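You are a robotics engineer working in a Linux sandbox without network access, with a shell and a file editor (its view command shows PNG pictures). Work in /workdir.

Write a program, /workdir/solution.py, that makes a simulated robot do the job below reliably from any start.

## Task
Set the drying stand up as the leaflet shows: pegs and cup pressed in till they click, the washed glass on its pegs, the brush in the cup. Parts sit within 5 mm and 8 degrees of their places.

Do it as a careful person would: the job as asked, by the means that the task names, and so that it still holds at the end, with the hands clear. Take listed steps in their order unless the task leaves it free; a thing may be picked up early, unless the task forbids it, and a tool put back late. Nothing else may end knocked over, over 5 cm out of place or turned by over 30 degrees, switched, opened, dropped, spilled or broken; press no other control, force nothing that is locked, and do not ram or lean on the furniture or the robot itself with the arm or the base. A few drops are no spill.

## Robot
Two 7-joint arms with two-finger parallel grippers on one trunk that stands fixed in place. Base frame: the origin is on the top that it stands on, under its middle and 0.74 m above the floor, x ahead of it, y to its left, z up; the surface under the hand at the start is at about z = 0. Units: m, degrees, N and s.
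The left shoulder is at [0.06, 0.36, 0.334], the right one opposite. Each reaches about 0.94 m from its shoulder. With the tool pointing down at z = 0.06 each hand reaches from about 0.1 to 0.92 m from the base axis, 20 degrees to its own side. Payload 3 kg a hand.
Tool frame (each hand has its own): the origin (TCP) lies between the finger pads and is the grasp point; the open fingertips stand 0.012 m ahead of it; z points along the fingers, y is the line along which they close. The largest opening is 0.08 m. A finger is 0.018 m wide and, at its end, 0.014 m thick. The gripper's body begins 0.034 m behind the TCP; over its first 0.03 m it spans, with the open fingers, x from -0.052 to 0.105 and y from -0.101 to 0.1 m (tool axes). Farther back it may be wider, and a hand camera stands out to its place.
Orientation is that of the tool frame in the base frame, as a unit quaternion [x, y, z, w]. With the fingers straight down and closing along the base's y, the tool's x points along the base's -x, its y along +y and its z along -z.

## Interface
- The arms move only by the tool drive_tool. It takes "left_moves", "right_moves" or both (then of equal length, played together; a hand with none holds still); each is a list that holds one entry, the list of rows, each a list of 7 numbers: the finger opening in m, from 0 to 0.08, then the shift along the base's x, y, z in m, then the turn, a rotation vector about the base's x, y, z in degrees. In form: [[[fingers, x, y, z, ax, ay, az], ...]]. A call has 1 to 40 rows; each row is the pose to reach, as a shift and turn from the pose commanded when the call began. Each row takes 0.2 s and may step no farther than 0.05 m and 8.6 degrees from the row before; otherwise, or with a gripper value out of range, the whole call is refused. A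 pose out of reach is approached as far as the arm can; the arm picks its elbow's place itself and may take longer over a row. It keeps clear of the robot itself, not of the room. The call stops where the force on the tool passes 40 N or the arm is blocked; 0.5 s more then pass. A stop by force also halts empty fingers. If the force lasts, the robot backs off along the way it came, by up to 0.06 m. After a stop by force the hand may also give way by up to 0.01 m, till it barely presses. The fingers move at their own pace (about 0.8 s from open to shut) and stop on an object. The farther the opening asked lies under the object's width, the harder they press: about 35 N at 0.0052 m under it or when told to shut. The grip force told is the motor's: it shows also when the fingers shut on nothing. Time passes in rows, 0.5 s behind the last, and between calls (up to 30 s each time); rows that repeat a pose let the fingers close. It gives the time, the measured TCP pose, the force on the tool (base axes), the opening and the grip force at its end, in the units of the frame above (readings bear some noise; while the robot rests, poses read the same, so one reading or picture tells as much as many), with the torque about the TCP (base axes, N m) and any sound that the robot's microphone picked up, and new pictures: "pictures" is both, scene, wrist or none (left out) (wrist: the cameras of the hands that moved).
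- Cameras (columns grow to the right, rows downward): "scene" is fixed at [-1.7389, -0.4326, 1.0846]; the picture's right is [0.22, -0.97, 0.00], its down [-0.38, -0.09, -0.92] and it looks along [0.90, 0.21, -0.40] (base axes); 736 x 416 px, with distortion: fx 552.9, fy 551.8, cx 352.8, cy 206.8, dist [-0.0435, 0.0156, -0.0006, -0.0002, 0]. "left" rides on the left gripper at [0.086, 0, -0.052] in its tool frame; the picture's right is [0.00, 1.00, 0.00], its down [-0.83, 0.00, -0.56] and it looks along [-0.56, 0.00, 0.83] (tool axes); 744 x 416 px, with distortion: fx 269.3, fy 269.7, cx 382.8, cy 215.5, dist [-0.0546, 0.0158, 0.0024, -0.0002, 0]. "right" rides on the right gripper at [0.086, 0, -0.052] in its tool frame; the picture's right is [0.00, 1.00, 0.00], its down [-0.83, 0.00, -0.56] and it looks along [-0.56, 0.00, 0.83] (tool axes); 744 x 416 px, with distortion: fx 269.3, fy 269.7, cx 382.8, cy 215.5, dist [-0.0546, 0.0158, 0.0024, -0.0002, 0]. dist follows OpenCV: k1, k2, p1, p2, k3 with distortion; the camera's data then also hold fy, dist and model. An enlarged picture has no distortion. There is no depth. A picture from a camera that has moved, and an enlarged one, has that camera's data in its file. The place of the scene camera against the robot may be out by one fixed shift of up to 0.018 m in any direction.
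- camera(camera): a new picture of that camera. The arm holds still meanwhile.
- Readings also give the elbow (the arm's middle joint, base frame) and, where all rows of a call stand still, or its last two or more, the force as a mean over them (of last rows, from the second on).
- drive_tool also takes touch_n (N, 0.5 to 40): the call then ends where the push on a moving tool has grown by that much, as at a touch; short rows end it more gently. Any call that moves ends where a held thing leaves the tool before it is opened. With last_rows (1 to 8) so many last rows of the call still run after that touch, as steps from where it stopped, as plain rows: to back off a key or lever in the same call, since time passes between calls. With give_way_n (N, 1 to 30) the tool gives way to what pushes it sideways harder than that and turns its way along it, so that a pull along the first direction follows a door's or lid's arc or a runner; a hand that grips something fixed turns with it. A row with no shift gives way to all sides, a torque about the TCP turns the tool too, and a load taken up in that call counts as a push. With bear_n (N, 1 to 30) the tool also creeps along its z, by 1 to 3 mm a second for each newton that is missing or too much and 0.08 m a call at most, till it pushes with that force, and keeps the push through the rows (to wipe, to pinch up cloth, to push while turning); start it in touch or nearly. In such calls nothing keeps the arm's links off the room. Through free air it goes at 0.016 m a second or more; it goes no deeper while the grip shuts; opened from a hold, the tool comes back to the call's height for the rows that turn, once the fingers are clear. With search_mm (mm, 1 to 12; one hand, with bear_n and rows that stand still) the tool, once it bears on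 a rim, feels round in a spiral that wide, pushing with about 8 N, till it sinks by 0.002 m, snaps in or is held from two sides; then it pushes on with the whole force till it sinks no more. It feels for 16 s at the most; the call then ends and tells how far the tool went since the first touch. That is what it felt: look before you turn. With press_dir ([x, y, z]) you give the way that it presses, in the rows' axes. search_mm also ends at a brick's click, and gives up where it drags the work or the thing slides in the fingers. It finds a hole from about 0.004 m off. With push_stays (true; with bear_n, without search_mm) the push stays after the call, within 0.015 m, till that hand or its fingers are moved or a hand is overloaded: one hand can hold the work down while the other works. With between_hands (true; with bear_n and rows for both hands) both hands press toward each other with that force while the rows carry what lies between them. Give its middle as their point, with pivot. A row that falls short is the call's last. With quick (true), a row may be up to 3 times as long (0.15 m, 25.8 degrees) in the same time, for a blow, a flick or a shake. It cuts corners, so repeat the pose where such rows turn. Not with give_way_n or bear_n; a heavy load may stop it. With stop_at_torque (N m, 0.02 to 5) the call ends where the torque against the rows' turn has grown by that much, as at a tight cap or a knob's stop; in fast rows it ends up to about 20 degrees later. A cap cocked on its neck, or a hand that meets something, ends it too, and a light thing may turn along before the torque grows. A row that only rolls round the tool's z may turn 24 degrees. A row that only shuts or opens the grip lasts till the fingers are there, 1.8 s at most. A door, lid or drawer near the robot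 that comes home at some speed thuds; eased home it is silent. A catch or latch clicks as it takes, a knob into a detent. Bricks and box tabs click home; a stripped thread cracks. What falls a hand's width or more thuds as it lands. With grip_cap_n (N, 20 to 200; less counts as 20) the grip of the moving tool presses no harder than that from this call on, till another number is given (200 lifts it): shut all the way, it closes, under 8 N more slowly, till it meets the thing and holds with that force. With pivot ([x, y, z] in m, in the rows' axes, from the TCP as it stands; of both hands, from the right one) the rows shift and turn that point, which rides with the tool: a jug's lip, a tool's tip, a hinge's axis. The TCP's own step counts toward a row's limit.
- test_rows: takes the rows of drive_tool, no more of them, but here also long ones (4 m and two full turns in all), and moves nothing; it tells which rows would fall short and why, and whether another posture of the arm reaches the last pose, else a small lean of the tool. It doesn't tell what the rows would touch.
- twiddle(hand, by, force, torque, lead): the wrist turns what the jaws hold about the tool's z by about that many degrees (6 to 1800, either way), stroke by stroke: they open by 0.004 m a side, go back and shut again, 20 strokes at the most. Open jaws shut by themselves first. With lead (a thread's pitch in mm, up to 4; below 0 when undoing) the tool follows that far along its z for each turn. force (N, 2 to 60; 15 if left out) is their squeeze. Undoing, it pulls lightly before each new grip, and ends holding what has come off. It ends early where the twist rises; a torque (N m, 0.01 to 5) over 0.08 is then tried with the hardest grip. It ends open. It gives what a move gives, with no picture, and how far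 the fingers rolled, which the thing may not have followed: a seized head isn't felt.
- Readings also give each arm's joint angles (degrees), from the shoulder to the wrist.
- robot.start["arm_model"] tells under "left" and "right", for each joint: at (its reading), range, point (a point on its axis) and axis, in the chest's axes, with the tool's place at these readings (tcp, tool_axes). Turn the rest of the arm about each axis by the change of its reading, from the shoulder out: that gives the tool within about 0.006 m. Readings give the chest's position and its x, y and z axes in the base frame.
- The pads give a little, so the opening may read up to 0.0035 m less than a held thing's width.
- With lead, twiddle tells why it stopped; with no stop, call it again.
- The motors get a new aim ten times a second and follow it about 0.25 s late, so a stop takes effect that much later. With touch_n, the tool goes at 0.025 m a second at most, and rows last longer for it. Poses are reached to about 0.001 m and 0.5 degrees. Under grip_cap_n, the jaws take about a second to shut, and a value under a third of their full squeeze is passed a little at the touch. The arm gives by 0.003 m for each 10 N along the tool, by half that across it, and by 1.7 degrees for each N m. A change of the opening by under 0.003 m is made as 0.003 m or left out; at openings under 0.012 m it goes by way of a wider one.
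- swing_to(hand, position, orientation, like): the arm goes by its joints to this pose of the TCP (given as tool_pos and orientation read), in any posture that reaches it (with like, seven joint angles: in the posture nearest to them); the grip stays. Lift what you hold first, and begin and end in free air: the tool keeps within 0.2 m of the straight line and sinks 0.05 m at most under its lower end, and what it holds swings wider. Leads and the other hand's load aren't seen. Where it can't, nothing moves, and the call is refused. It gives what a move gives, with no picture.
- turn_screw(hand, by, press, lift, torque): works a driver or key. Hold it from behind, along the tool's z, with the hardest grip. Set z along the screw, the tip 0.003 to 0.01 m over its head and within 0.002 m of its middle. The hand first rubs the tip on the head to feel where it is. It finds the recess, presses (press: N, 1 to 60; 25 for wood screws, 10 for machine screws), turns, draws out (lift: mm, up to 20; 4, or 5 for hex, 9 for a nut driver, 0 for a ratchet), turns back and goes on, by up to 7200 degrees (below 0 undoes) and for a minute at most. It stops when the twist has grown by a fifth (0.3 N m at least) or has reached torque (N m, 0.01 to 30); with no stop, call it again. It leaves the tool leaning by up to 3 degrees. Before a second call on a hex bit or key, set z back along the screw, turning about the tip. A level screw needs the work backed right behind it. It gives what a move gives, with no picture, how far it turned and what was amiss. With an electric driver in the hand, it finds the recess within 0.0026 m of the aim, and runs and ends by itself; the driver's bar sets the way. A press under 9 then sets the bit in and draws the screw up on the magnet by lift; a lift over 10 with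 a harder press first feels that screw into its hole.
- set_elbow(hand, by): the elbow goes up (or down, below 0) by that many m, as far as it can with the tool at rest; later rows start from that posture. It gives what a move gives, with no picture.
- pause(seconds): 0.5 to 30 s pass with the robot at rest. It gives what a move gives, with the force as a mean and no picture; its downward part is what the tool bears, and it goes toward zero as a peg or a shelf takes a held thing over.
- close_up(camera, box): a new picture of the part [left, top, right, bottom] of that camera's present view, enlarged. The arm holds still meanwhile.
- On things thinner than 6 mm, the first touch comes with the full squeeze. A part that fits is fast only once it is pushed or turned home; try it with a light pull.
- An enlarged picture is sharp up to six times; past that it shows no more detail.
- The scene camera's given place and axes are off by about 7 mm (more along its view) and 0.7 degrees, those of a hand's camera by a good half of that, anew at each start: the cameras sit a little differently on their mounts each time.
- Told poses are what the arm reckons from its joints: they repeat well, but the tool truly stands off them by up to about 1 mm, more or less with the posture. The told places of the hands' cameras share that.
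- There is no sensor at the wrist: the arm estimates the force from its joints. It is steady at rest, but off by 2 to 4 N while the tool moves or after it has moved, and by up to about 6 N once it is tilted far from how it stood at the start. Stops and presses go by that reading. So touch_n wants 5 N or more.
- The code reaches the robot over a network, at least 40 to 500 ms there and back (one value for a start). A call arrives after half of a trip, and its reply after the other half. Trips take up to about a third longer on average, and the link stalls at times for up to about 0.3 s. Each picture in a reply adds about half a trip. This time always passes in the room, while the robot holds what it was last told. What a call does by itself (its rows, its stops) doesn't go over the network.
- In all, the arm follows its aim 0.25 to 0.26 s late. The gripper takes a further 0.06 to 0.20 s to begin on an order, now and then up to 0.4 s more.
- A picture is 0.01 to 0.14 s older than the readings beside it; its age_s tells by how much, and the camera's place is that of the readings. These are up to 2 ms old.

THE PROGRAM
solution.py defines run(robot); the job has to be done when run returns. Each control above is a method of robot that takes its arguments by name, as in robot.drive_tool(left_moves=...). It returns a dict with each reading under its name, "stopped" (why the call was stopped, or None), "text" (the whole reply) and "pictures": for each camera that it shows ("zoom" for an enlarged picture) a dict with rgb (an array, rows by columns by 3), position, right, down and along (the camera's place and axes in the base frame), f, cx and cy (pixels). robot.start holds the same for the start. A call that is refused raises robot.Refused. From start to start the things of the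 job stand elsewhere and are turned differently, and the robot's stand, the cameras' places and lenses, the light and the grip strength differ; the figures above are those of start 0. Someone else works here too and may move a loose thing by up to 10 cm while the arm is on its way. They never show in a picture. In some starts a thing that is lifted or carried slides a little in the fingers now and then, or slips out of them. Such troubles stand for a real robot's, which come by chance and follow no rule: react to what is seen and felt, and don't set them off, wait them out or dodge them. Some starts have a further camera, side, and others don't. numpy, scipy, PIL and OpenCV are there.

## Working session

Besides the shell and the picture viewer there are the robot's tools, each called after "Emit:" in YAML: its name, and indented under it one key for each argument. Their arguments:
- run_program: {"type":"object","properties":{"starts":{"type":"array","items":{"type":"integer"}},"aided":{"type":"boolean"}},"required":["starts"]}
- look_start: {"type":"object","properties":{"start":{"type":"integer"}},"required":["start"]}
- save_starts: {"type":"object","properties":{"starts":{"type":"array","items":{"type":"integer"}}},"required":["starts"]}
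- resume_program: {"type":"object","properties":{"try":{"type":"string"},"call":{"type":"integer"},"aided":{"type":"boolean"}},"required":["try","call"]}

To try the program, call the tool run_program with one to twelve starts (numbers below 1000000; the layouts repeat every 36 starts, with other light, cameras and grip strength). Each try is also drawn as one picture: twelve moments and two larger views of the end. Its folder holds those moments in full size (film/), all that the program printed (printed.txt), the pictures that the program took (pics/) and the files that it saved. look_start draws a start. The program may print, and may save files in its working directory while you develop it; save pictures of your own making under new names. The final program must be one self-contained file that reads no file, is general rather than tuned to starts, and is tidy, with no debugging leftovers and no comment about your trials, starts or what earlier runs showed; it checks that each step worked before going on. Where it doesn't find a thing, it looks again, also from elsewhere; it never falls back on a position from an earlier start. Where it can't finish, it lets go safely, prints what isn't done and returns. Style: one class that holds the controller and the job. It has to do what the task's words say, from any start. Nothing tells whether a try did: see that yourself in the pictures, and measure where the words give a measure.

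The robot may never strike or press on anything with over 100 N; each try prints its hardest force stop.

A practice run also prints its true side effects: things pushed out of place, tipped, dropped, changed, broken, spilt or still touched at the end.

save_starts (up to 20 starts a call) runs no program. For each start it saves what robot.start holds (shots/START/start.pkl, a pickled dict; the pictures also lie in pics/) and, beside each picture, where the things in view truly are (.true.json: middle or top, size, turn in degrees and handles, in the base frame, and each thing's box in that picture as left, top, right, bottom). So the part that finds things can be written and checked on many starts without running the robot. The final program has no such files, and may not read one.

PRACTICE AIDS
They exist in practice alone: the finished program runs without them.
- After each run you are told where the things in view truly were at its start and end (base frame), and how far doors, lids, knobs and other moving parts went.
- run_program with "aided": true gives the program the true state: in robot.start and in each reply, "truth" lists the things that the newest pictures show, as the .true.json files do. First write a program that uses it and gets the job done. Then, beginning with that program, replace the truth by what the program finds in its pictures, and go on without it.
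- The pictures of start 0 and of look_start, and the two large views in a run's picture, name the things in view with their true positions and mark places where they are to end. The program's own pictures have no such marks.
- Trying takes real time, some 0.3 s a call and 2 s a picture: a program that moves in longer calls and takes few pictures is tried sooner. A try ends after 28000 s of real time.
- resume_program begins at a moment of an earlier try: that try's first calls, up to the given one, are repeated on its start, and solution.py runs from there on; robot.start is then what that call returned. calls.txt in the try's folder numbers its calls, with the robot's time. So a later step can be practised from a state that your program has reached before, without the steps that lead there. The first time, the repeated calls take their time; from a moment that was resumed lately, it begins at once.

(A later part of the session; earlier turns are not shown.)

```bash
cd /workdir && cat src/f_see.py dev.py ex7.py
```

```text
    # ----- Seeing -----

    def look(self, hand, about=None):
        """A new view by a hand's camera, enlarged round some points if they are given."""
        if about is None:
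            picture = self.robot.camera(camera=hand)["pictures"][hand]
        else:
            lens = self.lens[hand]
            lens.pose = self.tool(hand) @ lens.on_tool @ self.mount[hand]
            pixels, size = project(lens, (about[:, None] + 0.012 * unit(SPOKES)).reshape(-1, 3)), np.array(lens.rgb.shape[1::-1])
            half = size / 2 * np.clip((np.ptp(pixels, axis=0) / size).max(), 0.25, 1)
            middle = np.clip((pixels.min(0) + pixels.max(0)) / 2, half, size - half)
            box = np.r_[middle - half, middle + half].astype(int).tolist()
            picture = self.robot.close_up(camera=hand, box=box)["pictures"]["zoom"]
        view = make_view(picture, hand)
        view.bodies = {h: (link_frames(h, self.joints(h)), self.tool(h), self.width(h)) for h in HANDS}
        return self.develop(view)

    def develop(self, view):
        """Corrects a view's pose and colours, and marks what the robot itself hides in it."""
        view.pose = view.told @ self.mount[view.hand]
        view.tone, view.cue = np.float32(view.rgb * self.white[view.hand] @ OPPONENTS.T), (None, None)
        view.free[:] = 1
        for _, tool, opening in view.bodies.values():
            for box in hand_boxes(opening)[len(HAND_BOXES):]:
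                blot(view.free, view, into(tool, box_edge_points(box[None] + [[-0.001], [0.001]])))
        view.ground = view.free.copy()
        balls, radii = arm_balls(view.bodies[other_hand(view.hand)][0])
        for *middle, radius in np.vstack([np.column_stack([balls, radii]), MAST_BALLS[:8]]):
            blot(view.ground, view, middle + radius * unit(SPOKES))
        for hand in HANDS:
            blot(view.ground, view, ARM_FOOT[hand] + FOOT_HULL)
        if self.stand is not None:
            top = LEAFLET_FOOT + (LEAFLET_TOP - BOARD_TOP) * np.tan(np.radians(LEAFLET_LEAN))
            corners = [(x, y * LEAFLET_HALF, z) for x, z in ((LEAFLET_FOOT, BOARD_TOP), (top, LEAFLET_TOP)) for y in (-1.02, 1.02)]
            blot(view.ground, view, into(self.stand, np.linspace(corners[:2], corners[2:], 8).reshape(-1, 3)))
        return view

    def view_from(self, hand, target, distance, yaws, slants=(0,), sides=(0,)):
        """Moves a camera over a point and looks; None if it cannot get there."""
        cost, joints = self.plan_view(hand, target, distance, yaws, slants, sides)
        if not np.isfinite(cost):
            return None
        self.go(hand, joints)
        return self.look(hand)

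    def find_stand(self):
        """Looks for the base by the pattern of its six white rings."""
        for hand, x, y in (("left", 0.32, 0), ("right", 0.32, 0), ("left", 0.36, 0.15), ("right", 0.36, -0.15)):
            view = self.view_from(hand, np.array([x, y, BASE_TOP]), 0.42, (0, 20, -20))
            if view is not None:
                score, stand = match_sockets(view, np.array([x, y]), 0.3)
                if score > 0.6:
                    self.stand = stand
                    return view
        raise Setback("the base was not found")

    def calibrate(self, first):
        """Works out the base's place, the cameras' mounts and their colours from views of the rings."""
        views = [first]
        for hand in HANDS:
            for yaw, slant in ((-80, -20), (0, 0), (80, -20)):
                views.append(self.view_from(hand, self.stand[:3, 3] + BASE_TOP * UP, 0.24, (yaw,), (slant,), (yaw,)))
        views, sightings = [view for view in views if view is not None], []
        for view in views:
            rings = [(socket, ring_middle(view, guess, 0.018)) for socket, guess in zip(SOCKETS, into(self.stand, SOCKETS))]
            rings = np.array([ring for ring in rings if ring[1] is not None])
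            if len(rings) > 2:
                sightings.append((view, rings[:, 0], project(view, rings[:, 1])))
        if any(sum(view.hand == hand for view, _, _ in sightings) < 2 for hand in HANDS):
            raise Setback("the sockets are not in plain view")
        rough = self.stand

        def misses(values):
            self.stand = rough @ frame(turn(2, values[2]), np.r_[values[:2] / 1000, 0])
            for hand, mount in zip(HANDS, values[3:].reshape(2, 6)):
                self.mount[hand] = frame(Rotation.from_rotvec(mount[3:], degrees=True).as_matrix(), mount[:3] / 1000)
            terms = [values[3:] / np.tile((4, 4, 6, 0.4, 0.4, 0.4), 2)]
            for view, sockets, pixels in sightings:
                view.pose = view.told @ self.mount[view.hand]
                miss = (project(view, into(self.stand, sockets)) - pixels) / view.focal * view.pose[2, 3]
                terms += [(miss - miss.mean(0)).ravel() / 0.00008, miss.mean(0) / 0.0004]
            return np.concatenate(terms)

        misses(least_squares(misses, np.zeros(15), method="lm").x)
        board = plan_grid(np.add(BOARD[0], 0.01), (LEAFLET_FOOT - 0.01, BOARD[1][1]), BOARD_TOP, 0.01).reshape(-1, 3)
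        board = into(self.stand, board[box_distance(board, *BASE) > 0.02])
        for hand in HANDS:
            pixels = [(view, project(view, board)) for view in views if view.hand == hand]
            colour = np.median(np.concatenate([sample(view.rgb, at[in_picture(view, at)]) for view, at in pixels]), 0)
            self.white[hand] = BOARD_COLOUR * colour.mean() / colour
        return [self.develop(view) for view in views]

    def survey(self, views=()):
        """Looks over the whole workplace and notes where the parts are that are not yet in place."""
        views, sides = list(views), np.arange(0, 360, 45)
        missing = list(KINDS)
        for targets, distance in SURVEYS:
            for hand, sign in (("right", -1), ("left", 1)):
                for x, y in targets:
                    target = into(self.stand, np.array([(x, sign * y, 0)]))[0]
                    view = self.view_from(hand, target, distance, np.arange(-60, 61, 20), (0, 8, 16), sides)
                    views += [view] if view is not None else []
            for name in list(missing):
                loose = [part for part in self.parts if part.name == name and not part.done and not self.is_held(part)]
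                guesses = [part.pose for part in loose if part.pose is not None]
                if name == "brush":
                    guesses.append(self.stand @ frame(origin=(*BRUSH_HOLDER[:2], BOARD_TOP)))
                found = self.find(views, name, len(loose), guesses) if loose else []
                for part, match in zip_longest(loose, found):
                    part.pose = match and match[1]
                if len(found) == len(loose) and all(score > SURE for score, _ in found):
                    missing.remove(name)
            if not missing:
                break
            views = []
        self.surveyed = True

    def resting_poses(self, name, place, tilts, step):
        """Poses of a part that rests with its middle over a place, at these tilts and all turns."""
        tilts, turns = np.array([(tilt, around) for tilt in tilts for around in range(0, 360, step if tilt % 180 else 360)]).T
        poses = frame(turn(2, turns) @ turn(1, tilts))
        poses = moved(poses, np.r_[place[:2], 0] - middle_of(name, poses))
        points = out_of(self.stand, into(poses, surface_points(KINDS[name].outline, 0.01)))
        ground = np.max([(box_distance(points * (1, 1, 0), *box) < -0.004) * box[1][2] for box in (BOARD, BASE)], 0)
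        return moved(poses, (ground - points[..., 2]).max(-1)[:, None] * UP)

    def rests(self, name, pose):
        """Whether a part at that pose would lie on something rather than hang in the air or stick in it."""
        points = into(pose, surface_points(KINDS[name].outline, 0.004))
        gap = self.room_distance(points).min()
        return -0.016 < gap < 0.022

    def spots(self, views, name):
        """The places where the views show a part's colour, likeliest first, each with its best view."""
        local = plan_grid((-0.42, -0.62), (0.33, 0.6), 0.022, 0.003)
        grid = into(self.stand, local)
        ground = grid[..., 0] > -0.03
        alike = {"cup": [(x, y, r + 0.005) for x, y, r, _ in HOLDERS + [BRUSH_HOLDER]],
                 "long peg": [(x, y, RING_RADIUS + 0.005) for x, y, _ in SOCKETS]}.get(name, [])
        alike += [(*out_of(self.stand, part.pose[None, :3, 3])[0, :2], 0.028) for part in self.parts if part.done]
        for x, y, radius in alike:
            ground &= np.hypot(local[..., 0] - x, local[..., 1] - y) > radius
        votes, seen = np.zeros(ground.shape), []
        for view in views:
            pixels = project(view, grid)
            seen.append(in_picture(view, pixels) & (sample(view.ground, pixels) > 0) & ground)
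            cue = sample(colour_cue(view, KINDS[name].colour), pixels) * seen[-1]
            if name == "cup":
                cue *= np.where(box_distance(local, *BASE) < 0.008, 0.1, 1)
            votes += np.sqrt(blur(cue, 3)) * seen[-1]
        votes = (votes / np.maximum(np.sum(seen, 0), 1)) ** 2
        while votes.max() > 0.03:
            at = np.unravel_index(votes.argmax(), votes.shape)
            about = grid[at] + 0.04 * unit(SPOKES)
            merit = [sees[at] * in_picture(view, project(view, about)).mean() ** 2 / np.linalg.norm(view.pose[:3, 3] - grid[at])
                     for view, sees in zip(views, seen)]
            yield grid[at], views[np.argmax(merit)]
            votes[np.linalg.norm(grid - grid[at], axis=-1) < 0.035] = 0

    def find(self, views, name, count, guesses):
        """The likeness and pose of up to that many loose parts of a kind that the views show, best first."""
        length, found = KINDS[name].length, []
        placed = [(1, part.pose) for part in self.parts if part.done]

        def weigh(pose):
            seeing = [view for view in views if in_picture(view, project(view, middle_of(name, pose)))]
            if seeing:
                pose = fit_part(seeing, name, pose, 0.005)
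                found.append((likeness(seeing, name, pose) * self.rests(name, pose), pose))
                found.sort(key=lambda match: -match[0])
                found[:] = [match for i, match in enumerate(found) if all(
                    np.linalg.norm(middle_of(name, match[1]) - middle_of(name, pose)) > 0.02 for _, pose in placed + found[:i])]

        for pose in guesses:
            weigh(pose)
        for place, view in islice(self.spots(views, name), 8 + 4 * count):
            sure = [middle_of(name, pose) for score, pose in found if score > SURE]
            if len(sure) >= count:
                break
            if all(np.linalg.norm((middle - place)[:2]) > length / 3 for middle in sure):
                for pose in scan(view, name, self.resting_poses(name, place, KINDS[name].tilts, 12), 0.012 + 0.45 * length, 4):
                    weigh(fit_part([view], name, pose, 0.005, (0.02, 0.02, 0.005, 0.3, 0.3, 0.3)))
        return [match for match in found[:count] if match[0] > LIKELY]


import pickle,time,resource,traceback,re as _re
np.set_printoptions(precision=1,suppress=True,linewidth=200)
NM={'long white peg':'long peg','short yellow peg':'short peg','black brush cup':'cup','red stem brush':'brush'}
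def kname(n): return NM.get(n) or (n.split()[0]+' glass' if 'glass' in n else None)
class Spy:
    def __init__(s,robot): s.r=robot;s.start=robot.start;s.Refused=robot.Refused;s.n=0;s.truth=robot.start.get('truth');s.verbose=False;s.seen=[];s.T={}
    def __getattr__(s,k):
        f=getattr(s.r,k)
        def g(**a):
            s.n+=1;t=time.time()
            try: r=f(**a)
            except s.Refused as e: print(f'   [{s.n}] REFUSED {k} {e}',np.array(a.get('like',[])),flush=True);raise
            s.T[k]=s.T.get(k,0)+time.time()-t
            if r.get('truth'): s.truth=r['truth'];s.seen=s.seen[-200:]+r['truth']
            h='left' if 'left_moves' in a else 'right' if 'right_moves' in a else a.get('hand')
            opts={k:v for k,v in a.items() if k not in('left_moves','right_moves','position','orientation','like','hand')}
            extra=[l for l in r['text'].split('\n') if not _re.match(r'(left|right|time_s|chest|truth|head pan)',l)]
            if k=='drive_tool' and ('bear_n' in opts or 'rest' in opts or r['stopped']) or (h and r['stopped']) or s.verbose or any('heard' in l for l in extra):
                print(f"   [{s.n}] {k[:5]} {h} {list(opts.values())[:2]}",*([np.array(r[h+'_tool_pos'])*1000,'F',r[h+'_ft_force'],'w',r[h+'_gripper_width'],r[h+'_grip_force']] if h else []),_re.sub(r'; the commanded.*|stopped in row \d+ \(\w+ hand\): |the force on the tool changed by as much as was asked','',' | '.join(extra))[:300],flush=True)
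            return r
        return g
def err(J,name,pose,axes=np.eye(3)):
    ts=[t for t in J.robot.truth or [] if kname(t['name'])==name]
    if not ts or pose is None: return 'no truth'
    m=middle_of(name,pose);t=min(ts,key=lambda t:np.linalg.norm(m-t['centre']))
    return f"err {(m-t['centre'])@axes*1000} tilt {angle(pose[:3,2],UP):.1f}/{t['tilt']}"
def dev(robot):
    J=DryingStand(Spy(robot));J.VS=[];look=J.look
    def spy(*a,**k):
        v=look(*a,**k);J.last=v
        r=Record(**{k:x for k,x in vars(v).items() if k in('hand','told','dist','focal','middle','bodies')})
        r.png=cv2.imencode('.png',v.rgb)[1];r.truth=J.robot.truth;r.call=J.robot.n;r.held={h:l and (l.part.name,l.pose,l.width) for h,l in J.held.items()}
        r.parts=[(p.name,p.pose,p.done) for p in J.parts];r.stand=J.stand;r.caller=traceback.extract_stack()[-2].name
        J.VS.append(r);return v
    J.look=spy
    def wrap(name,before=None,after=None,err=False):
        f=getattr(J,name)
        def g(*a,**k):
            t=time.process_time()
            if before: print(f'[{J.robot.n}]',name,before(*a,**k),flush=True)
            try: r=f(*a,**k)
            except Setback as e:
                if err: print(f'[{J.robot.n}]  SETBACK',e,flush=True)
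                raise
            if after and (x:=after(r,*a,**k)) is not None: print(f'[{J.robot.n}]  ',name,x,flush=True)
            return r
        setattr(J,name,g)
    def lean(p): return round(np.degrees(np.arctan2(-p[0,2],-p[2,2])))
    def ed(n,p): return f"e{agreement(J.last,n,p)[1]:.2f}"
    def load(r,h,*a,**k):
        l=J.held[h];n=l.part.name;J.develop(J.last)
        out=f"{h} {ed(n,l.part.pose)} {err(J,n,l.part.pose,J.tool(h)[:3,:3])} foot {l.pose[:3,3]*1000} axis {np.degrees(l.pose[:3,2])}"
        blot(J.last.free,J.last,points_of(n,l.part.pose));return out
    def desc(st): return f"{st.hand} {'P' if abs(st.grip.pose[2,1])>0.9 else ''} final={getattr(st,'final','LIFT')} w={st.grip.width} h={st.grip.pose[2,3]:.3f} lean={lean(st.grip.pose)} skew={st.grip.skew} cost={st.cost:.1f} open={st.opening:.3f} shift={st.shift*1000}"
    wrap('check_load',after=load)
    wrap('step',before=lambda n,s:f'===== {n} {s} cpu {time.process_time():.0f} real {time.time()-T0:.0f}')
    wrap('advance',err=True)
    wrap('take',before=lambda p,st:f"{desc(st)} at {p.pose[:3,3]*1000}")
    wrap('close_on',before=lambda h,p,*a:f"{h} {ed(p.name,p.pose)} {err(J,p.name,p.pose)}")
    wrap('hand_over',before=lambda *a:'')
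    wrap('set_down',before=lambda *a:'')
    wrap('survey',before=lambda *a:'',after=lambda *a:' '.join(f"{p.name[:3]}:{err(J,p.name,p.pose)[4:]};" for p in J.parts if not p.done and (p.pose is None or bad(J,p))))
    wrap('find',after=lambda r,v,n,c,g:f"{n} {[round(float(s),2) for s,_ in r]}" if len(r)<c or any(s<0.55 for s,_ in r) else None)
    wrap('sight',after=lambda r,v,n,pl:f"{(r-pl.pose)[:3,3]*1000} axis {np.degrees(r[:2,2])}")
    wrap('put',before=lambda st,pl:f'{st.hand} cost {st.cost:.1f}')
    wrap('sits',after=lambda r,p,home,v:f"{r} {ed(p.name,p.pose)} apart {apart(p.name,p.pose,home)*1000:.1f} {err(J,p.name,p.pose)}")
    return J
def bad(J,p):
    ts=[t for t in J.robot.seen if kname(t['name'])==p.name]
    return ts and min(np.linalg.norm(middle_of(p.name,p.pose)-t['centre']) for t in ts)>0.004
T0=time.time()
def save(J):
    pickle.dump(dict(views=J.VS,stand=J.stand,mount=J.mount,white=J.white,parts=J.parts,start=J.robot.start),open('data.pkl','wb'))
    print('cpu',round(time.process_time()),'MB',resource.getrusage(0).ru_maxrss//1024,'views',len(J.VS),'calls',J.robot.n,{k:round(v) for k,v in J.robot.T.items()})
def restore(robot,path):
    D=pickle.load(open(path,'rb'));robot.start['pictures']=D['start']['pictures'];now=robot.start
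    robot.start=D['start'];J=dev(robot);J.now=now;robot.start=now
    J.stand,J.mount,J.white,J.parts=D['stand'],D['mount'],D['white'],D['parts']
    for p in J.parts:
        if p.done: J.filled[int(np.linalg.norm(into(J.stand,SOCKETS)-p.pose[:3,3],axis=1).argmin())]=p
    for h in HANDS: J.opening[h]=round(J.width(h),3)
    return J
def terms(self,hand,joints,other_joints):
    other = other_hand(hand)
    balls, radii = arm_balls(link_frames(hand, joints));links = len(ARM_BALLS);arm = balls[:, 8:links]
    other_balls, other_radii = arm_balls(link_frames(other, other_joints))
    fixed = np.concatenate([MAST_BALLS] + [FOOT_BALLS + np.r_[ARM_FOOT[h], 0] for h in HANDS])
    return 1000*np.array([ball_gap(balls[:, 8:], radii[8:], fixed[:, :3], fixed[:, 3]),
            ball_gap(arm, radii[8:links], other_balls, other_radii),
            ball_gap(balls[:, links:], radii[links:], other_balls[:links], other_radii[:links]),
            ball_gap(balls[:, FOREARM + 2:], radii[FOREARM + 2:], balls[:, :10], radii[:10]),
            ball_gap(balls[:, links:], radii[links:], balls[:, 14:FOREARM + 3], radii[14:FOREARM + 3])]).T
def run(robot):
    J=dev(robot)
    try: J.work()
    finally:
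        save(J);print('\n'*1500,'done',sum(p.done for p in J.parts))
```

```bash
cd /workdir && cat src/c_geom.py
```

```text
def unit(v):
    return v / np.maximum(np.linalg.norm(v, axis=-1, keepdims=True), 1e-12)


def angle(a, b):
    return np.degrees(np.arccos(np.clip(np.sum(unit(a) * unit(b), -1), -1, 1)))


def turn(axis, degrees):
    """Rotation matrices about coordinate axis 0, 1 or 2."""
    c, s = np.cos(np.radians(degrees)), np.sin(np.radians(degrees))
    i, j = (axis + 1) % 3, (axis + 2) % 3
    m = np.zeros(np.shape(c) + (3, 3))
    m[..., axis, axis] = 1
    m[..., i, i], m[..., i, j], m[..., j, i], m[..., j, j] = c, -s, s, c
    return m


def frame(axes=np.eye(3), origin=(0, 0, 0)):
    pose = np.zeros(np.broadcast_shapes(np.shape(axes)[:-2], np.shape(origin)[:-1]) + (4, 4))
    pose[..., :3, :3], pose[..., :3, 3], pose[..., 3, 3] = axes, origin, 1
    return pose


def moved(pose, shift):
    return frame(pose[..., :3, :3], pose[..., :3, 3] + shift)


def into(pose, points):
    """Points given in a frame, expressed in that frame's parent."""
    return points @ np.swapaxes(pose[..., :3, :3], -1, -2) + pose[..., None, :3, 3]


def out_of(pose, points):
    return (points - pose[..., None, :3, 3]) @ pose[..., :3, :3]


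def axis_frame(foot, axis):
    """A frame with z along the axis and y level."""
    axis = unit(np.asarray(axis, float))
    y = unit(np.cross(UP, axis)) if abs(axis[2]) < 0.9 else unit(np.cross(axis, (1.0, 0, 0)))
    return frame(np.column_stack([np.cross(y, axis), y, axis]), foot)


def pose_gap(a, b):
    """The shift and the rotation vector that take pose a to pose b."""
    return b[:3, 3] - a[:3, 3], Rotation.from_matrix(b[:3, :3] @ a[:3, :3].T).as_rotvec(degrees=True)


def box_distance(points, low, high):
    d = np.maximum(np.subtract(low, points), points - high)
    return np.linalg.norm(np.maximum(d, 0), axis=-1) + np.minimum(d.max(-1), 0)


def ball_gap(a, a_radii, b, b_radii):
    """The least gap between two sets of balls, for each leading index."""
    square = (a * a).sum(-1)[..., None] + (b * b).sum(-1)[..., None, :] - 2 * a @ np.swapaxes(b, -1, -2)
    return (np.sqrt(np.maximum(square, 0)) - a_radii[:, None] - b_radii).min((-1, -2))


def surface_points(outline, spacing=0.007):
    """Points spread over a solid of revolution about z."""
    rings = []
    for a, b in zip(outline[:-1], outline[1:]):
        rings += list(np.linspace(a, b, max(1, round(np.linalg.norm(b - a) / spacing)), endpoint=False))
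    points = []
    for z, r in rings + [outline[-1]]:
        t = np.linspace(0, 2 * np.pi, max(4, round(2 * np.pi * r / spacing)), endpoint=False)
        points.append(np.column_stack([r * np.cos(t), r * np.sin(t), np.full_like(t, z)]))
    return np.concatenate(points)


def hand_boxes(opening):
    left = FINGER_BOXES + (0, opening / 2, 0)
    return np.concatenate([HAND_BOXES, left, np.sort(left * (1, -1, 1), axis=1)])


def box_edge_points(boxes):
    share = np.array([(x, y, z) for x in (0, 1) for y in (0, 0.25, 0.5, 0.75, 1) for z in (0, 1)])
    return (boxes[:, None, 0] * (1 - share) + boxes[:, None, 1] * share).reshape(-1, 3)


def link_frames(hand, joints):
    """The frames of the seven links and of the tool, for joint readings (..., 7)."""
    q = np.asarray(joints, float) * JOINT_SIGN[hand] + JOINT_ZERO
    pose, frames = frame(origin=ARM_FOOT[hand]), []
    for i, (a, d, alpha) in enumerate(LINKS):
        twist = turn(0, alpha)
        pose = pose @ frame(twist @ turn(2, q[..., i]), twist @ (a, 0, d))
        frames.append(pose)
    return np.stack(frames + [pose @ frame(turn(2, TOOL_TURN), (0, 0, TOOL_LENGTH))], -3)


def arm_balls(frames):
    """Middles of the balls that cover an arm and its hand, and their radii."""
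    link = ARM_BALLS[:, 0].astype(int)
    arm = [into(frames[..., i, :, :], ARM_BALLS[link == i, 1:4]) for i in range(7)]
    balls = np.concatenate(arm + [into(frames[..., 7, :, :], HAND_BALLS[:, :3])], -2)
    return balls, np.r_[ARM_BALLS[:, 4], HAND_BALLS[:, 3]]


def joint_room(joints):
    return np.minimum(joints - JOINT_LOW, JOINT_HIGH - joints).min(-1)


def postures(hand, poses, step=8.0):
    """All joint readings that reach the tool poses, sampled over the last joint, and their pose index."""
    last = np.arange(JOINT_LOW[6] + 4, JOINT_HIGH[6] - 3, step) * JOINT_SIGN[hand][6] + JOINT_ZERO[6]
    index, q7 = np.repeat(np.arange(len(poses)), len(last)), np.tile(last, len(poses))
    axes6 = poses[index, :3, :3] @ turn(2, -TOOL_TURN - q7) @ turn(0, -90)
    wrist = poses[index, :3, 3] - TOOL_LENGTH * poses[index, :3, 2] - LINKS[6][0] * axes6[:, :, 0]
    v = np.einsum("nij,ni->nj", axes6, ARM_FOOT[hand] + LINKS[0][1] * UP - wrist)
    upper, fore = complex(-LINKS[3][0], -LINKS[2][1]), complex(LINKS[4][0], LINKS[4][1])
    with np.errstate(invalid="ignore"):
        bend = np.arccos((abs(upper) ** 2 + abs(fore) ** 2 - (v * v).sum(1)) / (2 * abs(upper) * abs(fore)))
        q4 = bend + np.angle(upper) - np.angle(fore)
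        v4 = upper * np.exp(-1j * q4) - fore
        roll = np.arcsin(v[:, 2] / v4.real)
    ok = np.isfinite(roll)
    index, q7, axes6, v, q4, v4, roll = (x[ok] for x in (index, q7, axes6, v, np.degrees(q4), v4, roll))
    found = []
    for q5 in (roll, np.pi - roll):
        q6 = np.degrees(np.arctan2(v4.imag, v4.real * np.cos(q5)) - np.arctan2(v[:, 1], v[:, 0]))
        q5 = np.degrees(q5)
        m = axes6 @ turn(2, -q6) @ turn(0, -90) @ turn(2, -q5) @ turn(0, 90) @ turn(2, -q4) @ turn(0, -90)
        for s in (1, -1):
            shoulder = np.degrees([np.arctan2(s * m[:, 1, 2], s * m[:, 0, 2]), s * np.arccos(np.clip(m[:, 2, 2], -1, 1)),
                                   np.arctan2(s * m[:, 2, 1], -s * m[:, 2, 0])])
            found.append(np.column_stack([*shoulder, q4, q5, q6, q7]))
    joints = (np.concatenate(found) - JOINT_ZERO) * JOINT_SIGN[hand]
    joints = (joints - JOINT_LOW) % 360 + JOINT_LOW
    ok = joint_room(joints) > 3
    return joints[ok], np.tile(index, 4)[ok]


def straight_path(hand, joints, goal):
    """The joint readings along a straight tool move with the least joint motion, as the arm makes it."""
    joints = np.array(joints, float)
    start = link_frames(hand, joints)[7]
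    shift, spin = pose_gap(start, goal)
    count = int(max(np.linalg.norm(shift) / 0.01, np.linalg.norm(spin) / 4)) + 1
    path = [joints]
    for t in np.arange(1, count + 1) / count:
        aim = frame(Rotation.from_rotvec(spin * t, degrees=True).as_matrix() @ start[:3, :3], start[:3, 3] + shift * t)
        for _ in range(3):
            frames = link_frames(hand, joints)
            axes = frames[:7, :3, 2] * JOINT_SIGN[hand][:, None]
            jacobian = np.hstack([np.cross(axes, frames[7, :3, 3] - frames[:7, :3, 3]), axes]).T
            miss, twist = pose_gap(frames[7], aim)
            error = np.r_[miss, np.radians(twist)]
            joints = joints + np.degrees(jacobian.T @ np.linalg.solve(jacobian @ jacobian.T + 1e-5 * np.eye(6), error))
        if np.linalg.norm(error) > 1e-3 or np.abs(joints - path[-1]).max() > 15:
            return None
        path.append(joints)


def make_grip(pose, width, cost=0.0, skew=0, span=None):
    """A grip: the tool's pose in the part's frame, and the part's width between the pads.

    A skewed grip comes in turned about the fingers' length and has to span more; the pads turn the part as they shut.
    """
    return Record(pose=pose, width=width, cost=cost, skew=skew, span=span or width)


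def hand_gaps(points, pose, opening):
    """How far each point is from the hand's body and from its fingers."""
    boxes = hand_boxes(opening)
    gaps = box_distance(out_of(pose, points)[:, None], boxes[:, 0], boxes[:, 1])
    return gaps[:, :len(HAND_BOXES)].min(1), gaps[:, len(HAND_BOXES):].min(1)


def cross_grips(name, places, leans, depths):
    """The grips across a kind of part at which neither fingers nor hand meet the rest of it, with their leans."""
    points = surface_points(KINDS[name].outline, 0.003)
    for rank, (height, width) in enumerate(places):
        wider = np.hypot(points[:, 0], points[:, 1]) > width / 2 + 0.0003
        for lean, depth in zip(*combinations(leans, depths)):
            axes = turn(1, lean + 180)
            pose = frame(axes, height * UP - (PAD_MIDDLE - depth) * axes[:, 2])
            body, fingers = hand_gaps(points, pose, width)
            if body.min() > 0.004 and fingers[wider].min(initial=1) > 0.0015:
                yield lean, make_grip(pose, width, (depth / 0.004) ** 2 + 0.7 * rank)


@lru_cache
def putting_grips(name):
    """The grips from above, by which a part can be put in."""
    return [make_grip(grip.pose, grip.width, grip.cost + (lean / 30) ** 2)
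            for lean, grip in cross_grips(name, KINDS[name].holds, range(-60, 61, 15), [0.0])]


@lru_cache
def square_grips(name):
    """All grips that come in square to a part: across it, or lengthwise."""
    shape = KINDS[name]
    found = [make_grip(grip.pose, grip.width, grip.cost + min(((abs(lean) - 90) / 50) ** 2, 1) + (lean > 0))
             for lean, grip in cross_grips(name, shape.takes, range(-180, 180, 15), (0, 0.004, -0.003, -0.0055))]
    return found + [make_grip(frame(turn(1, -90) @ turn(2, flip), (PAD_MIDDLE + aside, 0, height)), width, 2.5)
                    for height, width, aside in shape.pinches for flip in (90, -90)]


@lru_cache
def passing_grips(name):
    """The grips that leave the other hand room to take the part over."""
    rolls = frame(turn(2, np.arange(0, 360, 90)))
    return [grip for grip in square_grips(name) if any(
        passing_gap(grip, rolls @ way.pose, way.width).max() > 0.003 for way in putting_grips(name))]


@lru_cache
def lifting_grips(name):
    """The grips that serve at least for moving a part elsewhere, skewed ones included."""
    points = surface_points(KINDS[name].outline, 0.003)
    found = list(square_grips(name))
    for grip in square_grips(name):
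        for skew in (-40, -20, 20, 40) if abs(grip.pose[2, 2]) < 0.55 else ():
            spans = (span for span in np.arange(grip.width, OPEN - 0.006, 0.004)
                     if np.min(hand_gaps(points, grip.pose @ frame(turn(2, skew)), span)) > 0)
            if span := next(spans, None):
                found.append(make_grip(grip.pose, grip.width, grip.cost + abs(skew) / 10, skew, span))
    return found


def hands_gap(a, a_opening, b, b_opening):
    """The least gap between a hand at poses a and the other at poses b, along the axes that can part their boxes."""
    between = np.linalg.inv(a) @ b
    theirs = np.swapaxes(between[..., :3, :3], -1, -2)
    ours = np.broadcast_to(np.eye(3), theirs.shape)
    axes = np.concatenate([ours, theirs] + [unit(np.cross(axis, theirs)) for axis in np.eye(3)], -2)
    spans = []
    for pose, opening in ((frame(), a_opening), (between, b_opening)):
        boxes = hand_boxes(opening)
        middles = axes @ np.swapaxes(into(pose, boxes.mean(1)), -1, -2)
        spans += [middles, np.abs(axes @ pose[..., :3, :3]) @ np.ptp(boxes, axis=1).T / 2]
    gaps = np.abs(spans[0][..., None] - spans[2][..., None, :]) - spans[1][..., None] - spans[3][..., None, :]
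    return gaps.max(-3).min((-1, -2))


def passing_gap(give, hold, width):
    """The least gap between the hands while one comes to the poses hold and shuts, and the other opens and leaves."""
    steps = (0, 0.01, 0.025, 0.05)
    return np.min([hands_gap(give.pose, give.width, moved(hold, step * UP), width + SPARE) for step in steps]
                  + [hands_gap(backed(give.pose, step), give.width + SPARE, hold, width) for step in steps]
                  + [hands_gap(give.pose, give.width, hold, width)], 0)


def ways_in(stance):
    """Where a hand may come from to a part that rests: from above or aslant in the plane of its pads, far or near."""
    across = stance.pose[:3, 1]
    up = unit(UP - across * across[2])
    return [length * unit(up + slant * np.cross(up, across)) for length in (0.065, 0.04) for slant in (0, 0.35, -0.35, 0.8, -0.8)]


def backed(pose, distance):
    return moved(pose, -distance * pose[..., :3, 2])


def other_hand(hand):
    return HANDS[hand == "left"]


def combinations(*values):
    return [grid.ravel() for grid in np.meshgrid(*values, indexing="ij")]
```

```bash
cd /workdir && cat src/d_vis.py; cat viz.py offl.py; ls; ls runs
```

```text
def make_view(picture, hand):
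    """A picture with its camera model; the pose is corrected later by the camera's mount."""
    axes = np.column_stack([picture["right"], picture["down"], picture["along"]])
    told = frame(Rotation.from_matrix(axes).as_matrix(), picture["position"])
    dist = np.zeros(5) if picture.get("dist") is None else np.array(picture["dist"], float)
    return Record(hand=hand, told=told, pose=told, dist=dist, rgb=picture["rgb"],
                  free=np.ones(picture["rgb"].shape[:2], np.uint8), tone=None, cue=(None, None),
                  focal=np.array([picture["f"], picture.get("fy", picture["f"])]),
                  middle=np.array([picture["cx"], picture["cy"]]) - 0.5)


def edge_map(view):
    """The direction of the edge at each pixel, as the cosine and sine of twice its angle, faded where it is faint."""
    smooth = blur(view.tone, 0.7)
    across, down = (cv2.Sobel(smooth, -1, dx, 1 - dx, scale=1 / 8) for dx in (1, 0))
    energy = (across ** 2 + down ** 2).sum(-1) + (0.015 * smooth[..., 0] + 1) ** 2
    return np.dstack([(across ** 2 - down ** 2).sum(-1), 2 * (across * down).sum(-1)]) * (view.free / energy)[..., None]


def ramp(value, low, high):
    return np.clip((value - low) / (high - low), 0, 1)


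def colour_cue(view, colour):
    """How much each pixel looks like a part of that colour, from 0 to 1."""
    if view.cue[0] != colour:
        light, red, yellow = blur(view.tone, 0.8).transpose(2, 0, 1)
        level = np.median(light[::4, ::4])
        strength = np.hypot(red, yellow) / (light + 0.1 * level)
        if colour == "black":
            cue = ramp(light / level, 0.68, 0.48) * ramp(strength, 0.3, 0.2)
        elif colour == "white":
            size = int(0.0065 * view.focal[0] / max(view.pose[2, 3], 0.1)) * 2 + 3
            ridge = cv2.morphologyEx(light, cv2.MORPH_TOPHAT, np.ones((size, size), np.uint8))
            cue = ramp(ridge / (light + 1), 0.02, 0.1) * ramp(strength, 0.15, 0.09) * ramp(light / level, 0.6, 0.8)
        else:
            hue, spread, weak, strong, glaring = COLOURS[colour]
            off = np.abs((np.degrees(np.arctan2(red, yellow)) - hue + 180) % 360 - 180)
            cue = ramp(off, spread + 5, spread - 3) * ramp(strength, weak, strong) * ramp(strength, glaring + 0.1, glaring)
        view.cue = colour, np.float32(cue * view.free)
    return view.cue[1]


def project(view, points):
    """Pixels of points; those behind the camera or far beside it land outside the picture."""
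    p = (points - view.pose[:3, 3]) @ view.pose[:3, :3]
    x, y = (np.clip(p[..., i] / np.maximum(p[..., 2], 1e-6), -2, 2) for i in (0, 1))
    k1, k2, p1, p2, k3 = view.dist
    r2 = x * x + y * y
    gain = 1 + r2 * (k1 + r2 * (k2 + r2 * k3))
    bent = [x * gain + 2 * p1 * x * y + p2 * (r2 + 2 * x * x), y * gain + p1 * (r2 + 2 * y * y) + 2 * p2 * x * y]
    return np.stack(bent, -1) * view.focal + view.middle


def in_picture(view, pixels, margin=2):
    """Whether pixels lie inside the picture and are not hidden by the camera's own hand."""
    inside = ((pixels >= margin) & (pixels <= np.array(view.rgb.shape[1::-1]) - 1 - margin)).all(-1)
    return inside & (sample(view.free, pixels) > 0)


def sample(image, pixels):
    """The image's values at pixels (..., 2)."""
    flat = np.resize(pixels.astype(np.float32).reshape(-1, 2), (pixels[..., 0].size // 1024 + 1, 1024, 2))
    values = cv2.remap(image, flat, None, cv2.INTER_LINEAR, borderMode=cv2.BORDER_REPLICATE)
    return values.reshape(-1, *image.shape[2:])[:pixels[..., 0].size].reshape(pixels.shape[:-1] + image.shape[2:])


def plan_grid(low, high, height, spacing):
    x, y = np.meshgrid(np.arange(low[0], high[0], spacing), np.arange(low[1], high[1], spacing), indexing="ij")
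    return np.stack([x, y, np.full_like(x, height)], -1)


def blur(image, sigma):
    return cv2.GaussianBlur(image, (0, 0), sigma)


def ring_map(view, grid, spacing):
    """How much each place of a level grid looks like the middle of a socket's white ring."""
    pixels = project(view, grid)
    plan = sample(np.float32(view.rgb).mean(-1), pixels)
    half = int(0.013 / spacing)
    radius = np.hypot(*np.mgrid[-half:half + 1, -half:half + 1]) * spacing
    pattern = blur(np.float32((radius > HOLE_RADIUS) & (radius < RING_RADIUS)), 0.0008 / spacing)
    match = cv2.matchTemplate(cv2.copyMakeBorder(plan, *[half] * 4, cv2.BORDER_REPLICATE), pattern, cv2.TM_CCOEFF_NORMED)
    return match * in_picture(view, pixels, 6)


def match_sockets(view, middle, radius):
    """How well the best pose of the base within a square round the middle fits the rings in a view, and that pose."""
    grid = plan_grid(middle - radius, middle + radius, BASE_TOP, 0.001)
    match = blur(cv2.dilate(ring_map(view, grid, 0.001), np.ones((5, 5))), 1)
    best = 0, None
    for yaw in range(-88, 89, 2):
        steps = np.round(SOCKETS @ turn(2, yaw).T / 0.001).astype(int)
        total = sum(np.roll(match, -step[:2], (0, 1)) for step in steps) / len(steps)
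        if total.max() > best[0]:
            best = total.max(), frame(turn(2, yaw), grid.reshape(-1, 3)[total.argmax()] * (1, 1, 0))
    return best


def ring_middle(view, guess, reach):
    """The middle of the ring near a guessed place, on the same level, or None."""
    spacing = 0.0005
    grid = plan_grid(guess - reach - 0.013, guess + reach + 0.013, guess[2], spacing)
    match = ring_map(view, grid, spacing) * (np.linalg.norm(grid - guess, axis=-1) < reach)
    if match.max() < 0.7:
        return None
    middle = grid.reshape(-1, 3)[match.argmax()]
    around = np.radians(np.arange(0, 360, 7.5))
    spokes = np.column_stack([np.cos(around), np.sin(around), 0 * around])
    radii = np.arange(0.003, 0.0115, 0.0002)
    for _ in range(4):
        light = sample(np.float32(view.rgb).mean(-1), project(view, middle + spokes[:, None] * radii[:, None]))
        light = np.maximum(light - (light.max(1, keepdims=True) + np.median(light[:, -1])) / 2, 0) + 1e-9
        reach_out = light @ radii / light.sum(1)
        terms = np.column_stack([spokes[:, :2], np.ones(len(spokes))])
        middle = middle + np.r_[np.linalg.lstsq(terms, reach_out, rcond=None)[0][:2], 0]
    return middle if np.std(reach_out) < 0.0004 else None


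def blot(mask, view, points):
    """Clears a mask where the hull of those points lies that are in front of the camera."""
    points = points[out_of(view.pose, points)[:, 2] > 0.01]
    if len(points) > 2:
        cv2.fillConvexPoly(mask, cv2.convexHull(np.int32(project(view, points))), 0)


@lru_cache
def contour_marks(name, spacing):
    """Places on a part's rims and sides that can show as contour: z, radius, normal, angle and whether on a side."""
    outline = KINDS[name].outline
    closed = np.vstack([(outline[0, 0], 0), outline, (outline[-1, 0], 0)])
    runs = np.diff(closed, axis=0)
    normals = unit(runs[:, ::-1] * (-1, 1))
    marks = []
    for (z, r), before, after in zip(outline, normals[:-1], normals[1:]):
        if before[1] * after[0] - before[0] * after[1] > 0.05:
            count = max(6, int(2 * np.pi * r / spacing))
            marks += [(z, r, *unit(before + after), 2 * np.pi * i / count, 0) for i in range(count)]
    for start, run, normal in zip(closed, runs, normals):
        count = int(run[0] / spacing)
        marks += [(*(start + run * (i + 0.5) / count), *normal, way, 1) for i in range(count) for way in (-1, 1)]
    return np.array(marks).T


def contour(view, name, pose, spacing):
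    """Points that may lie on a part's outer contour at poses (..., 4, 4), their outward directions, and which do."""
    z, r, rise, spread, around, side = contour_marks(name, spacing)
    eye = out_of(pose, view.pose[None, :3, 3])
    graze = side * r / (np.hypot(eye[..., 0], eye[..., 1]) + 1e-9)
    around = np.arctan2(eye[..., 1], eye[..., 0]) + np.where(side, around * np.arccos(np.minimum(graze, 1)), around)
    c, s, zero = np.cos(around), np.sin(around), np.zeros_like(around)
    points, normal = np.stack([r * c, r * s, z + zero], -1), np.stack([spread * c, spread * s, rise + zero], -1)
    sight = unit(points - eye)
    across = unit(np.cross(sight, np.stack([-s, c, zero], -1)))
    outward = np.where(side[:, None], normal, across * np.sign((across * normal).sum(-1, keepdims=True)))
    shown = ~pierces(KINDS[name].outline, points + 0.00005 * outward, sight) & (graze < 1)
    return into(pose, points), outward @ np.swapaxes(pose[..., :3, :3], -1, -2), shown


def pierces(outline, points, sight):
    """Whether the lines through the points along the sight directions pass through the solid."""
    nearest = -(points[..., :2] * sight[..., :2]).sum(-1) / ((sight[..., :2] ** 2).sum(-1) + 1e-12)
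    climb = np.where(np.abs(sight[..., 2]) < 1e-9, 1e-9, sight[..., 2])
    hit = np.zeros(nearest.shape, bool)
    for (z0, r0), (z1, r1) in zip(outline[:-1], outline[1:]):
        if z1 > z0:
            ends = (z0 - points[..., 2]) / climb, (z1 - points[..., 2]) / climb
            p = points + np.clip(nearest, np.minimum(*ends), np.maximum(*ends))[..., None] * sight
            hit |= np.hypot(p[..., 0], p[..., 1]) < r0 + (r1 - r0) * (p[..., 2] - z0) / (z1 - z0)
    return hit


def edge_offsets(view, points, outward, reach):
    """How far outward of each contour point the picture shows an edge, how clear it is, and a pixel's size there."""
    pixels = project(view, points)
    way = (project(view, points + 0.001 * outward) - pixels) / 0.001
    pixel = 1 / np.linalg.norm(way, axis=-1)
    way = way * pixel[:, None]
    step = max(0.5, reach / np.median(pixel) / 12)
    steps, aside = np.arange(-19, 20) * step, max(1.0, step)
    line = pixels[:, None] + steps[:, None] * way[:, None]
    beside = way[:, None, ::-1] * (aside, -aside)
    lines = gaussian_filter1d(sample(view.tone, np.array([line - beside, line, line + beside])), 1.0, axis=2)
    profile = lines.mean(0)
    slope = np.linalg.norm(profile[:, 2:] - profile[:, :-2], axis=-1)
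    slant = np.linalg.norm(lines[2] - lines[0], axis=-1)[:, 1:-1] * step / aside
    clear = np.maximum(slope ** 2 - slant ** 2, 0) / (slope ** 2 + (0.02 * profile[:, 1:-1, 0] + 1.5) ** 2)
    offsets = steps[1:-1] * pixel[:, None]
    merit = (clear * np.exp(-(offsets / np.maximum(reach, 2 * pixel)[:, None]) ** 2) * slope ** 0.3)[:, 1:-1]
    merit *= (slope[:, 1:-1] >= slope[:, :-2]) & (slope[:, 1:-1] >= slope[:, 2:])
    rows, best = np.arange(len(points)), merit.argmax(1) + 1
    low, top, high = (slope[rows, best + i] for i in (-1, 0, 1))
    shift = np.clip((high - low) / (2 * (2 * top - low - high) + 1e-6), -0.5, 0.5)
    return offsets[rows, best] + shift * step * pixel, clear[rows, best] * (merit.max(1) > 0), pixel


def middle_of(name, pose):
    return pose[..., :3, 3] + pose[..., :3, 2] * KINDS[name].length / 2


def fit_part(views, name, pose, reach=0.004, give=(0.02,) * 3 + (0.5,) * 3, axes=np.eye(3)):
    """The pose near the given one at which a part's contour meets the edges in the views.

    give tells how far its middle may be off along the axes, and how far it may be turned about them (radians).
    """
    basis = np.kron(np.eye(2), axes)
    stiffness = basis @ np.diag(10 * np.asarray(give, float) ** -2) @ basis.T
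    damping = np.diag([0.002 ** -2] * 3 + [0.08 ** -2] * 3)
    total = np.zeros(6)
    for near in np.geomspace(reach, 0.0005, 7):
        middle, rows = middle_of(name, pose), []
        for view in views:
            points, outward, shown = contour(view, name, pose, 0.002)
            shown &= in_picture(view, project(view, points), 4)
            if shown.any():
                points, outward = points[shown], outward[shown]
                rows.append(np.column_stack([*edge_offsets(view, points, outward, near), outward, np.cross(points - middle, outward)]))
        if not rows:
            break
        rows = np.concatenate(rows)
        offset, clear, pixel, terms = *rows[:, :3].T, rows[:, 3:]
        change, scale = np.zeros(6), np.maximum(near / 2, 0.8 * pixel)
        for _ in range(4):
            weighted = terms.T * clear / (1 + ((offset - terms @ change) / scale) ** 2) ** 2 / scale ** 2
            change = np.linalg.solve(weighted @ terms + damping + stiffness, weighted @ offset - stiffness @ total)
        total += change
        spin = Rotation.from_rotvec(change[3:]).as_matrix()
        pose = frame(spin @ pose[:3, :3], middle + change[:3] + spin @ (pose[:3, 3] - middle))
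    return pose


def agreement(view, name, pose):
    """How well a view shows a part at that pose: the share of its contour in view, on an edge, and of its colour."""
    points, outward, shown = contour(view, name, pose, 0.002)
    seen = shown & in_picture(view, project(view, points), 4)
    if seen.sum() < 8:
        return np.zeros(3)
    offset, clear, pixel = edge_offsets(view, points[seen], outward[seen], 0.0005)
    inside = sample(colour_cue(view, KINDS[name].colour), project(view, points[seen] - 0.003 * outward[seen]))
    return np.array([seen.sum() / shown.sum(), np.mean(clear / (1 + (offset / np.maximum(0.0006, pixel)) ** 4)), inside.mean()])


def shows(view, name, pose):
    """Whether a near view has edges along most of a part's contour; glass takes on the colour of what is behind it."""
    return agreement(view, name, pose)[1] > EDGED


def points_of(name, pose):
    return into(pose, surface_points(KINDS[name].outline, 0.01))


def apart(name, a, b):
    """How far the ends of a part at one pose are from its ends at another, at the most."""
    ends = np.outer((0, KINDS[name].length), UP)
    return np.linalg.norm(into(a, ends) - into(b, ends), axis=1).max()


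def likeness(views, name, pose):
    """How well the views together show a part at that pose, from 0 to 1."""
    seen, edged, coloured = np.array([agreement(view, name, pose) for view in views]).T
    weight = seen ** 2 / max((seen ** 2).sum(), 0.5)
    return (weight @ edged) * ramp(weight @ coloured, 0.05, 0.3)


def scan(view, name, poses, radius, count):
    """The few best matches among the poses, each tried at all level shifts up to the radius."""
    middle = middle_of(name, poses).mean(0)
    shifts = plan_grid((-radius, -radius), (radius, radius), 0, 0.0035).reshape(-1, 3)
    shifts = shifts[np.linalg.norm(shifts, axis=1) < radius]
    slides = project(view, middle + shifts) - project(view, middle)
    soft = 0.0016 * view.focal[0] / np.linalg.norm(middle - view.pose[:3, 3])
    edges = blur(edge_map(view), soft)
    cue = blur(colour_cue(view, KINDS[name].colour), soft)
    found = []
    for pose, points, outward, shown in zip(poses, *contour(view, name, poses, 0.005)):
        pixels = project(view, points[shown])
        way = project(view, points[shown] + 0.003 * outward[shown]) - pixels
        double = 2 * np.arctan2(way[:, 1], way[:, 0])
        at = pixels + slides[:, None]
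        edged = sample(edges, at).reshape(len(at), -1) @ np.column_stack([np.cos(double), np.sin(double)]).ravel()
        score = (edged + 0.6 * (sample(cue, at - way) - sample(cue, at + way)).sum(1)) / len(pixels)
        found.append((score.max(), moved(pose, shifts[score.argmax()])))
    best = []
    for _, pose in sorted(found, key=lambda match: -match[0]):
        if all(angle(pose[:3, 2], other[:3, 2]) > 20 or np.linalg.norm(pose[:3, 3] - other[:3, 3]) > 0.02 for other in best):
            best.append(pose)
        if len(best) == count:
            break
    return best
from offl import *
from PIL import Image
def load(run):
    D=pickle.load(open(glob.glob(f'/workdir/runs/{run}*/data.pkl')[0],'rb'))
    J=DryingStand(Record(start=D['start']));J.stand,J.mount,J.white,J.parts=D['stand'],D['mount'],D['white'],D['parts']
    return J,D['views']
def dv(J,v):
    if hasattr(v,'png'): v.rgb=cv2.imdecode(v.png,1)
    v.free=np.ones(v.rgb.shape[:2],np.uint8);return J.develop(v)
def draw(V,items,sc=1,crop=None,size=None):
    im=cv2.resize(V.rgb,None,fx=sc,fy=sc,interpolation=cv2.INTER_CUBIC);allp=[]
    for name,pose,col in items:
        if pose is None: continue
        p,o,ok=contour(V,name,pose,0.002)
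        px=(project(V,p[ok])+0.5)*sc-0.5;allp.append(px)
        for q in px: cv2.circle(im,tuple(np.int32(np.clip(q,-9999,9999)*16)),12,col,-1,cv2.LINE_AA,4)
    if crop:
        a=np.concatenate(allp);c=(a.min(0)+a.max(0))/2;r=max(np.ptp(a,axis=0))/2*crop+4
        im=cv2.warpAffine(im,np.array([[1,0,r-c[0]],[0,1,r-c[1]]])*size/2/r,(size,size),flags=cv2.INTER_AREA if size<2*r else cv2.INTER_LINEAR)
    return im
def sheet(ims,cols,out):
    h=max(i.shape[0] for i in ims);w=max(i.shape[1] for i in ims);W=np.zeros((h*((len(ims)+cols-1)//cols),w*cols,3),np.uint8)
    for k,i in enumerate(ims): W[k//cols*h:k//cols*h+i.shape[0],k%cols*w:k%cols*w+i.shape[1]]=i
    Image.fromarray(W).save(out)
if __name__=='__main__':
    J,VS=load(sys.argv[1]);ims=[]
    for c in sys.argv[2:]:
        i=[k for k,v in enumerate(VS) if v.call==int(c)][0];v=dv(J,VS[i])
        parts=VS[i+1].parts if i+1<len(VS) else [(p.name,p.pose,p.done) for p in J.parts]
        im=draw(v,[(n,p,(255,0,255)) for n,p,d in parts])
        im=cv2.resize(im,(int(im.shape[1]*300/im.shape[0]),300),interpolation=cv2.INTER_AREA) if len(sys.argv)>6 else im
        cv2.putText(im,f'{c} {v.caller}',(5,18),0,0.6,(255,255,0),2);ims.append(im)
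    sheet(ims,3 if len(ims)>4 else 2 if len(ims)>1 else 1,'tmp/v.png')
import json,glob,pickle,time,sys
exec(''.join(open(f).read() for f in sorted(glob.glob('/workdir/src/[a-h]_*.py'))))
np.set_printoptions(precision=3,suppress=True,linewidth=200)
NM={'long white peg':'long peg','short yellow peg':'short peg','black brush cup':'cup','red stem brush':'brush'}
def kname(n): return NM.get(n) or (n.split()[0]+' glass' if 'glass' in n else None)
def things(s):
    th={}
    for f in glob.glob(f'/workdir/shots/{s%36}/pics/*.true.json'):
        for t in json.load(open(f))['things']: th[(t['name'],tuple(t['centre']))]=t
    return list(th.values())
def tpose(t,sign=-1):
    az=np.radians(t['yaw']+90*sign);tl=np.radians(t['tilt']);a=np.array([np.cos(az)*np.sin(tl),np.sin(az)*np.sin(tl),np.cos(tl)])
    return axis_frame(np.array(t['centre'])-a*KINDS[kname(t['name'])].length/2,a)
def fake(s,sign=-1):
    st=pickle.load(open(f'/workdir/shots/{s}/start.pkl','rb'))
    J=DryingStand(Record(start=st));th=things(s)
    c=[t for t in th if 'board' in t['name']][0]['centre'];J.stand=frame(origin=(c[0]-0.11,c[1],0))
    J.parts=[Record(name=kname(t['name']),pose=tpose(t,1 if 20<t['tilt']<50 else sign),done=False) for t in th if kname(t['name'])]
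    return J
dev.py
ds.py
ex1.py
ex2.py
ex3.py
ex4.py
ex5.py
ex6.py
ex7.py
ex8.py
ex9.py
kin.py
layouts.png
lib.py
m1.py
mont.py
o0.txt
o1.txt
offl.py
pics
runs
shots
solution.py
src
start0
t_ba.py
t_base.py
t_dbg.py
t_dbg2.py
t_find.py
t_gap.py
t_gt.py
t_plan.py
t_probe.py
t_probe2.py
t_ring.py
t_shape.py
t_sign.py
t_white.py
tab.py
tab.txt
tab2.py
tmp
v.png
v2.png
viz.py
002_start1
004_start1
005_start1
006_start15
007_start1
008_start17
008_start24
009_start10
009_start11
009_start12
009_start22
009_start26
009_start27
009_start3
009_start30
009_start34
009_start35
009_start6
009_start7
010_start36
010_start37
010_start38
011_start1
012_start1
012_start2
013_start1
014_start2
015_start2
016_start0
016_start1
017_start1
017_start2
017_start4
```

```bash
cd /workdir && cat src/[a-h]_*.py dev.py ex7.py > solution.py && python -c "import solution"
```

```text
(no output)
```

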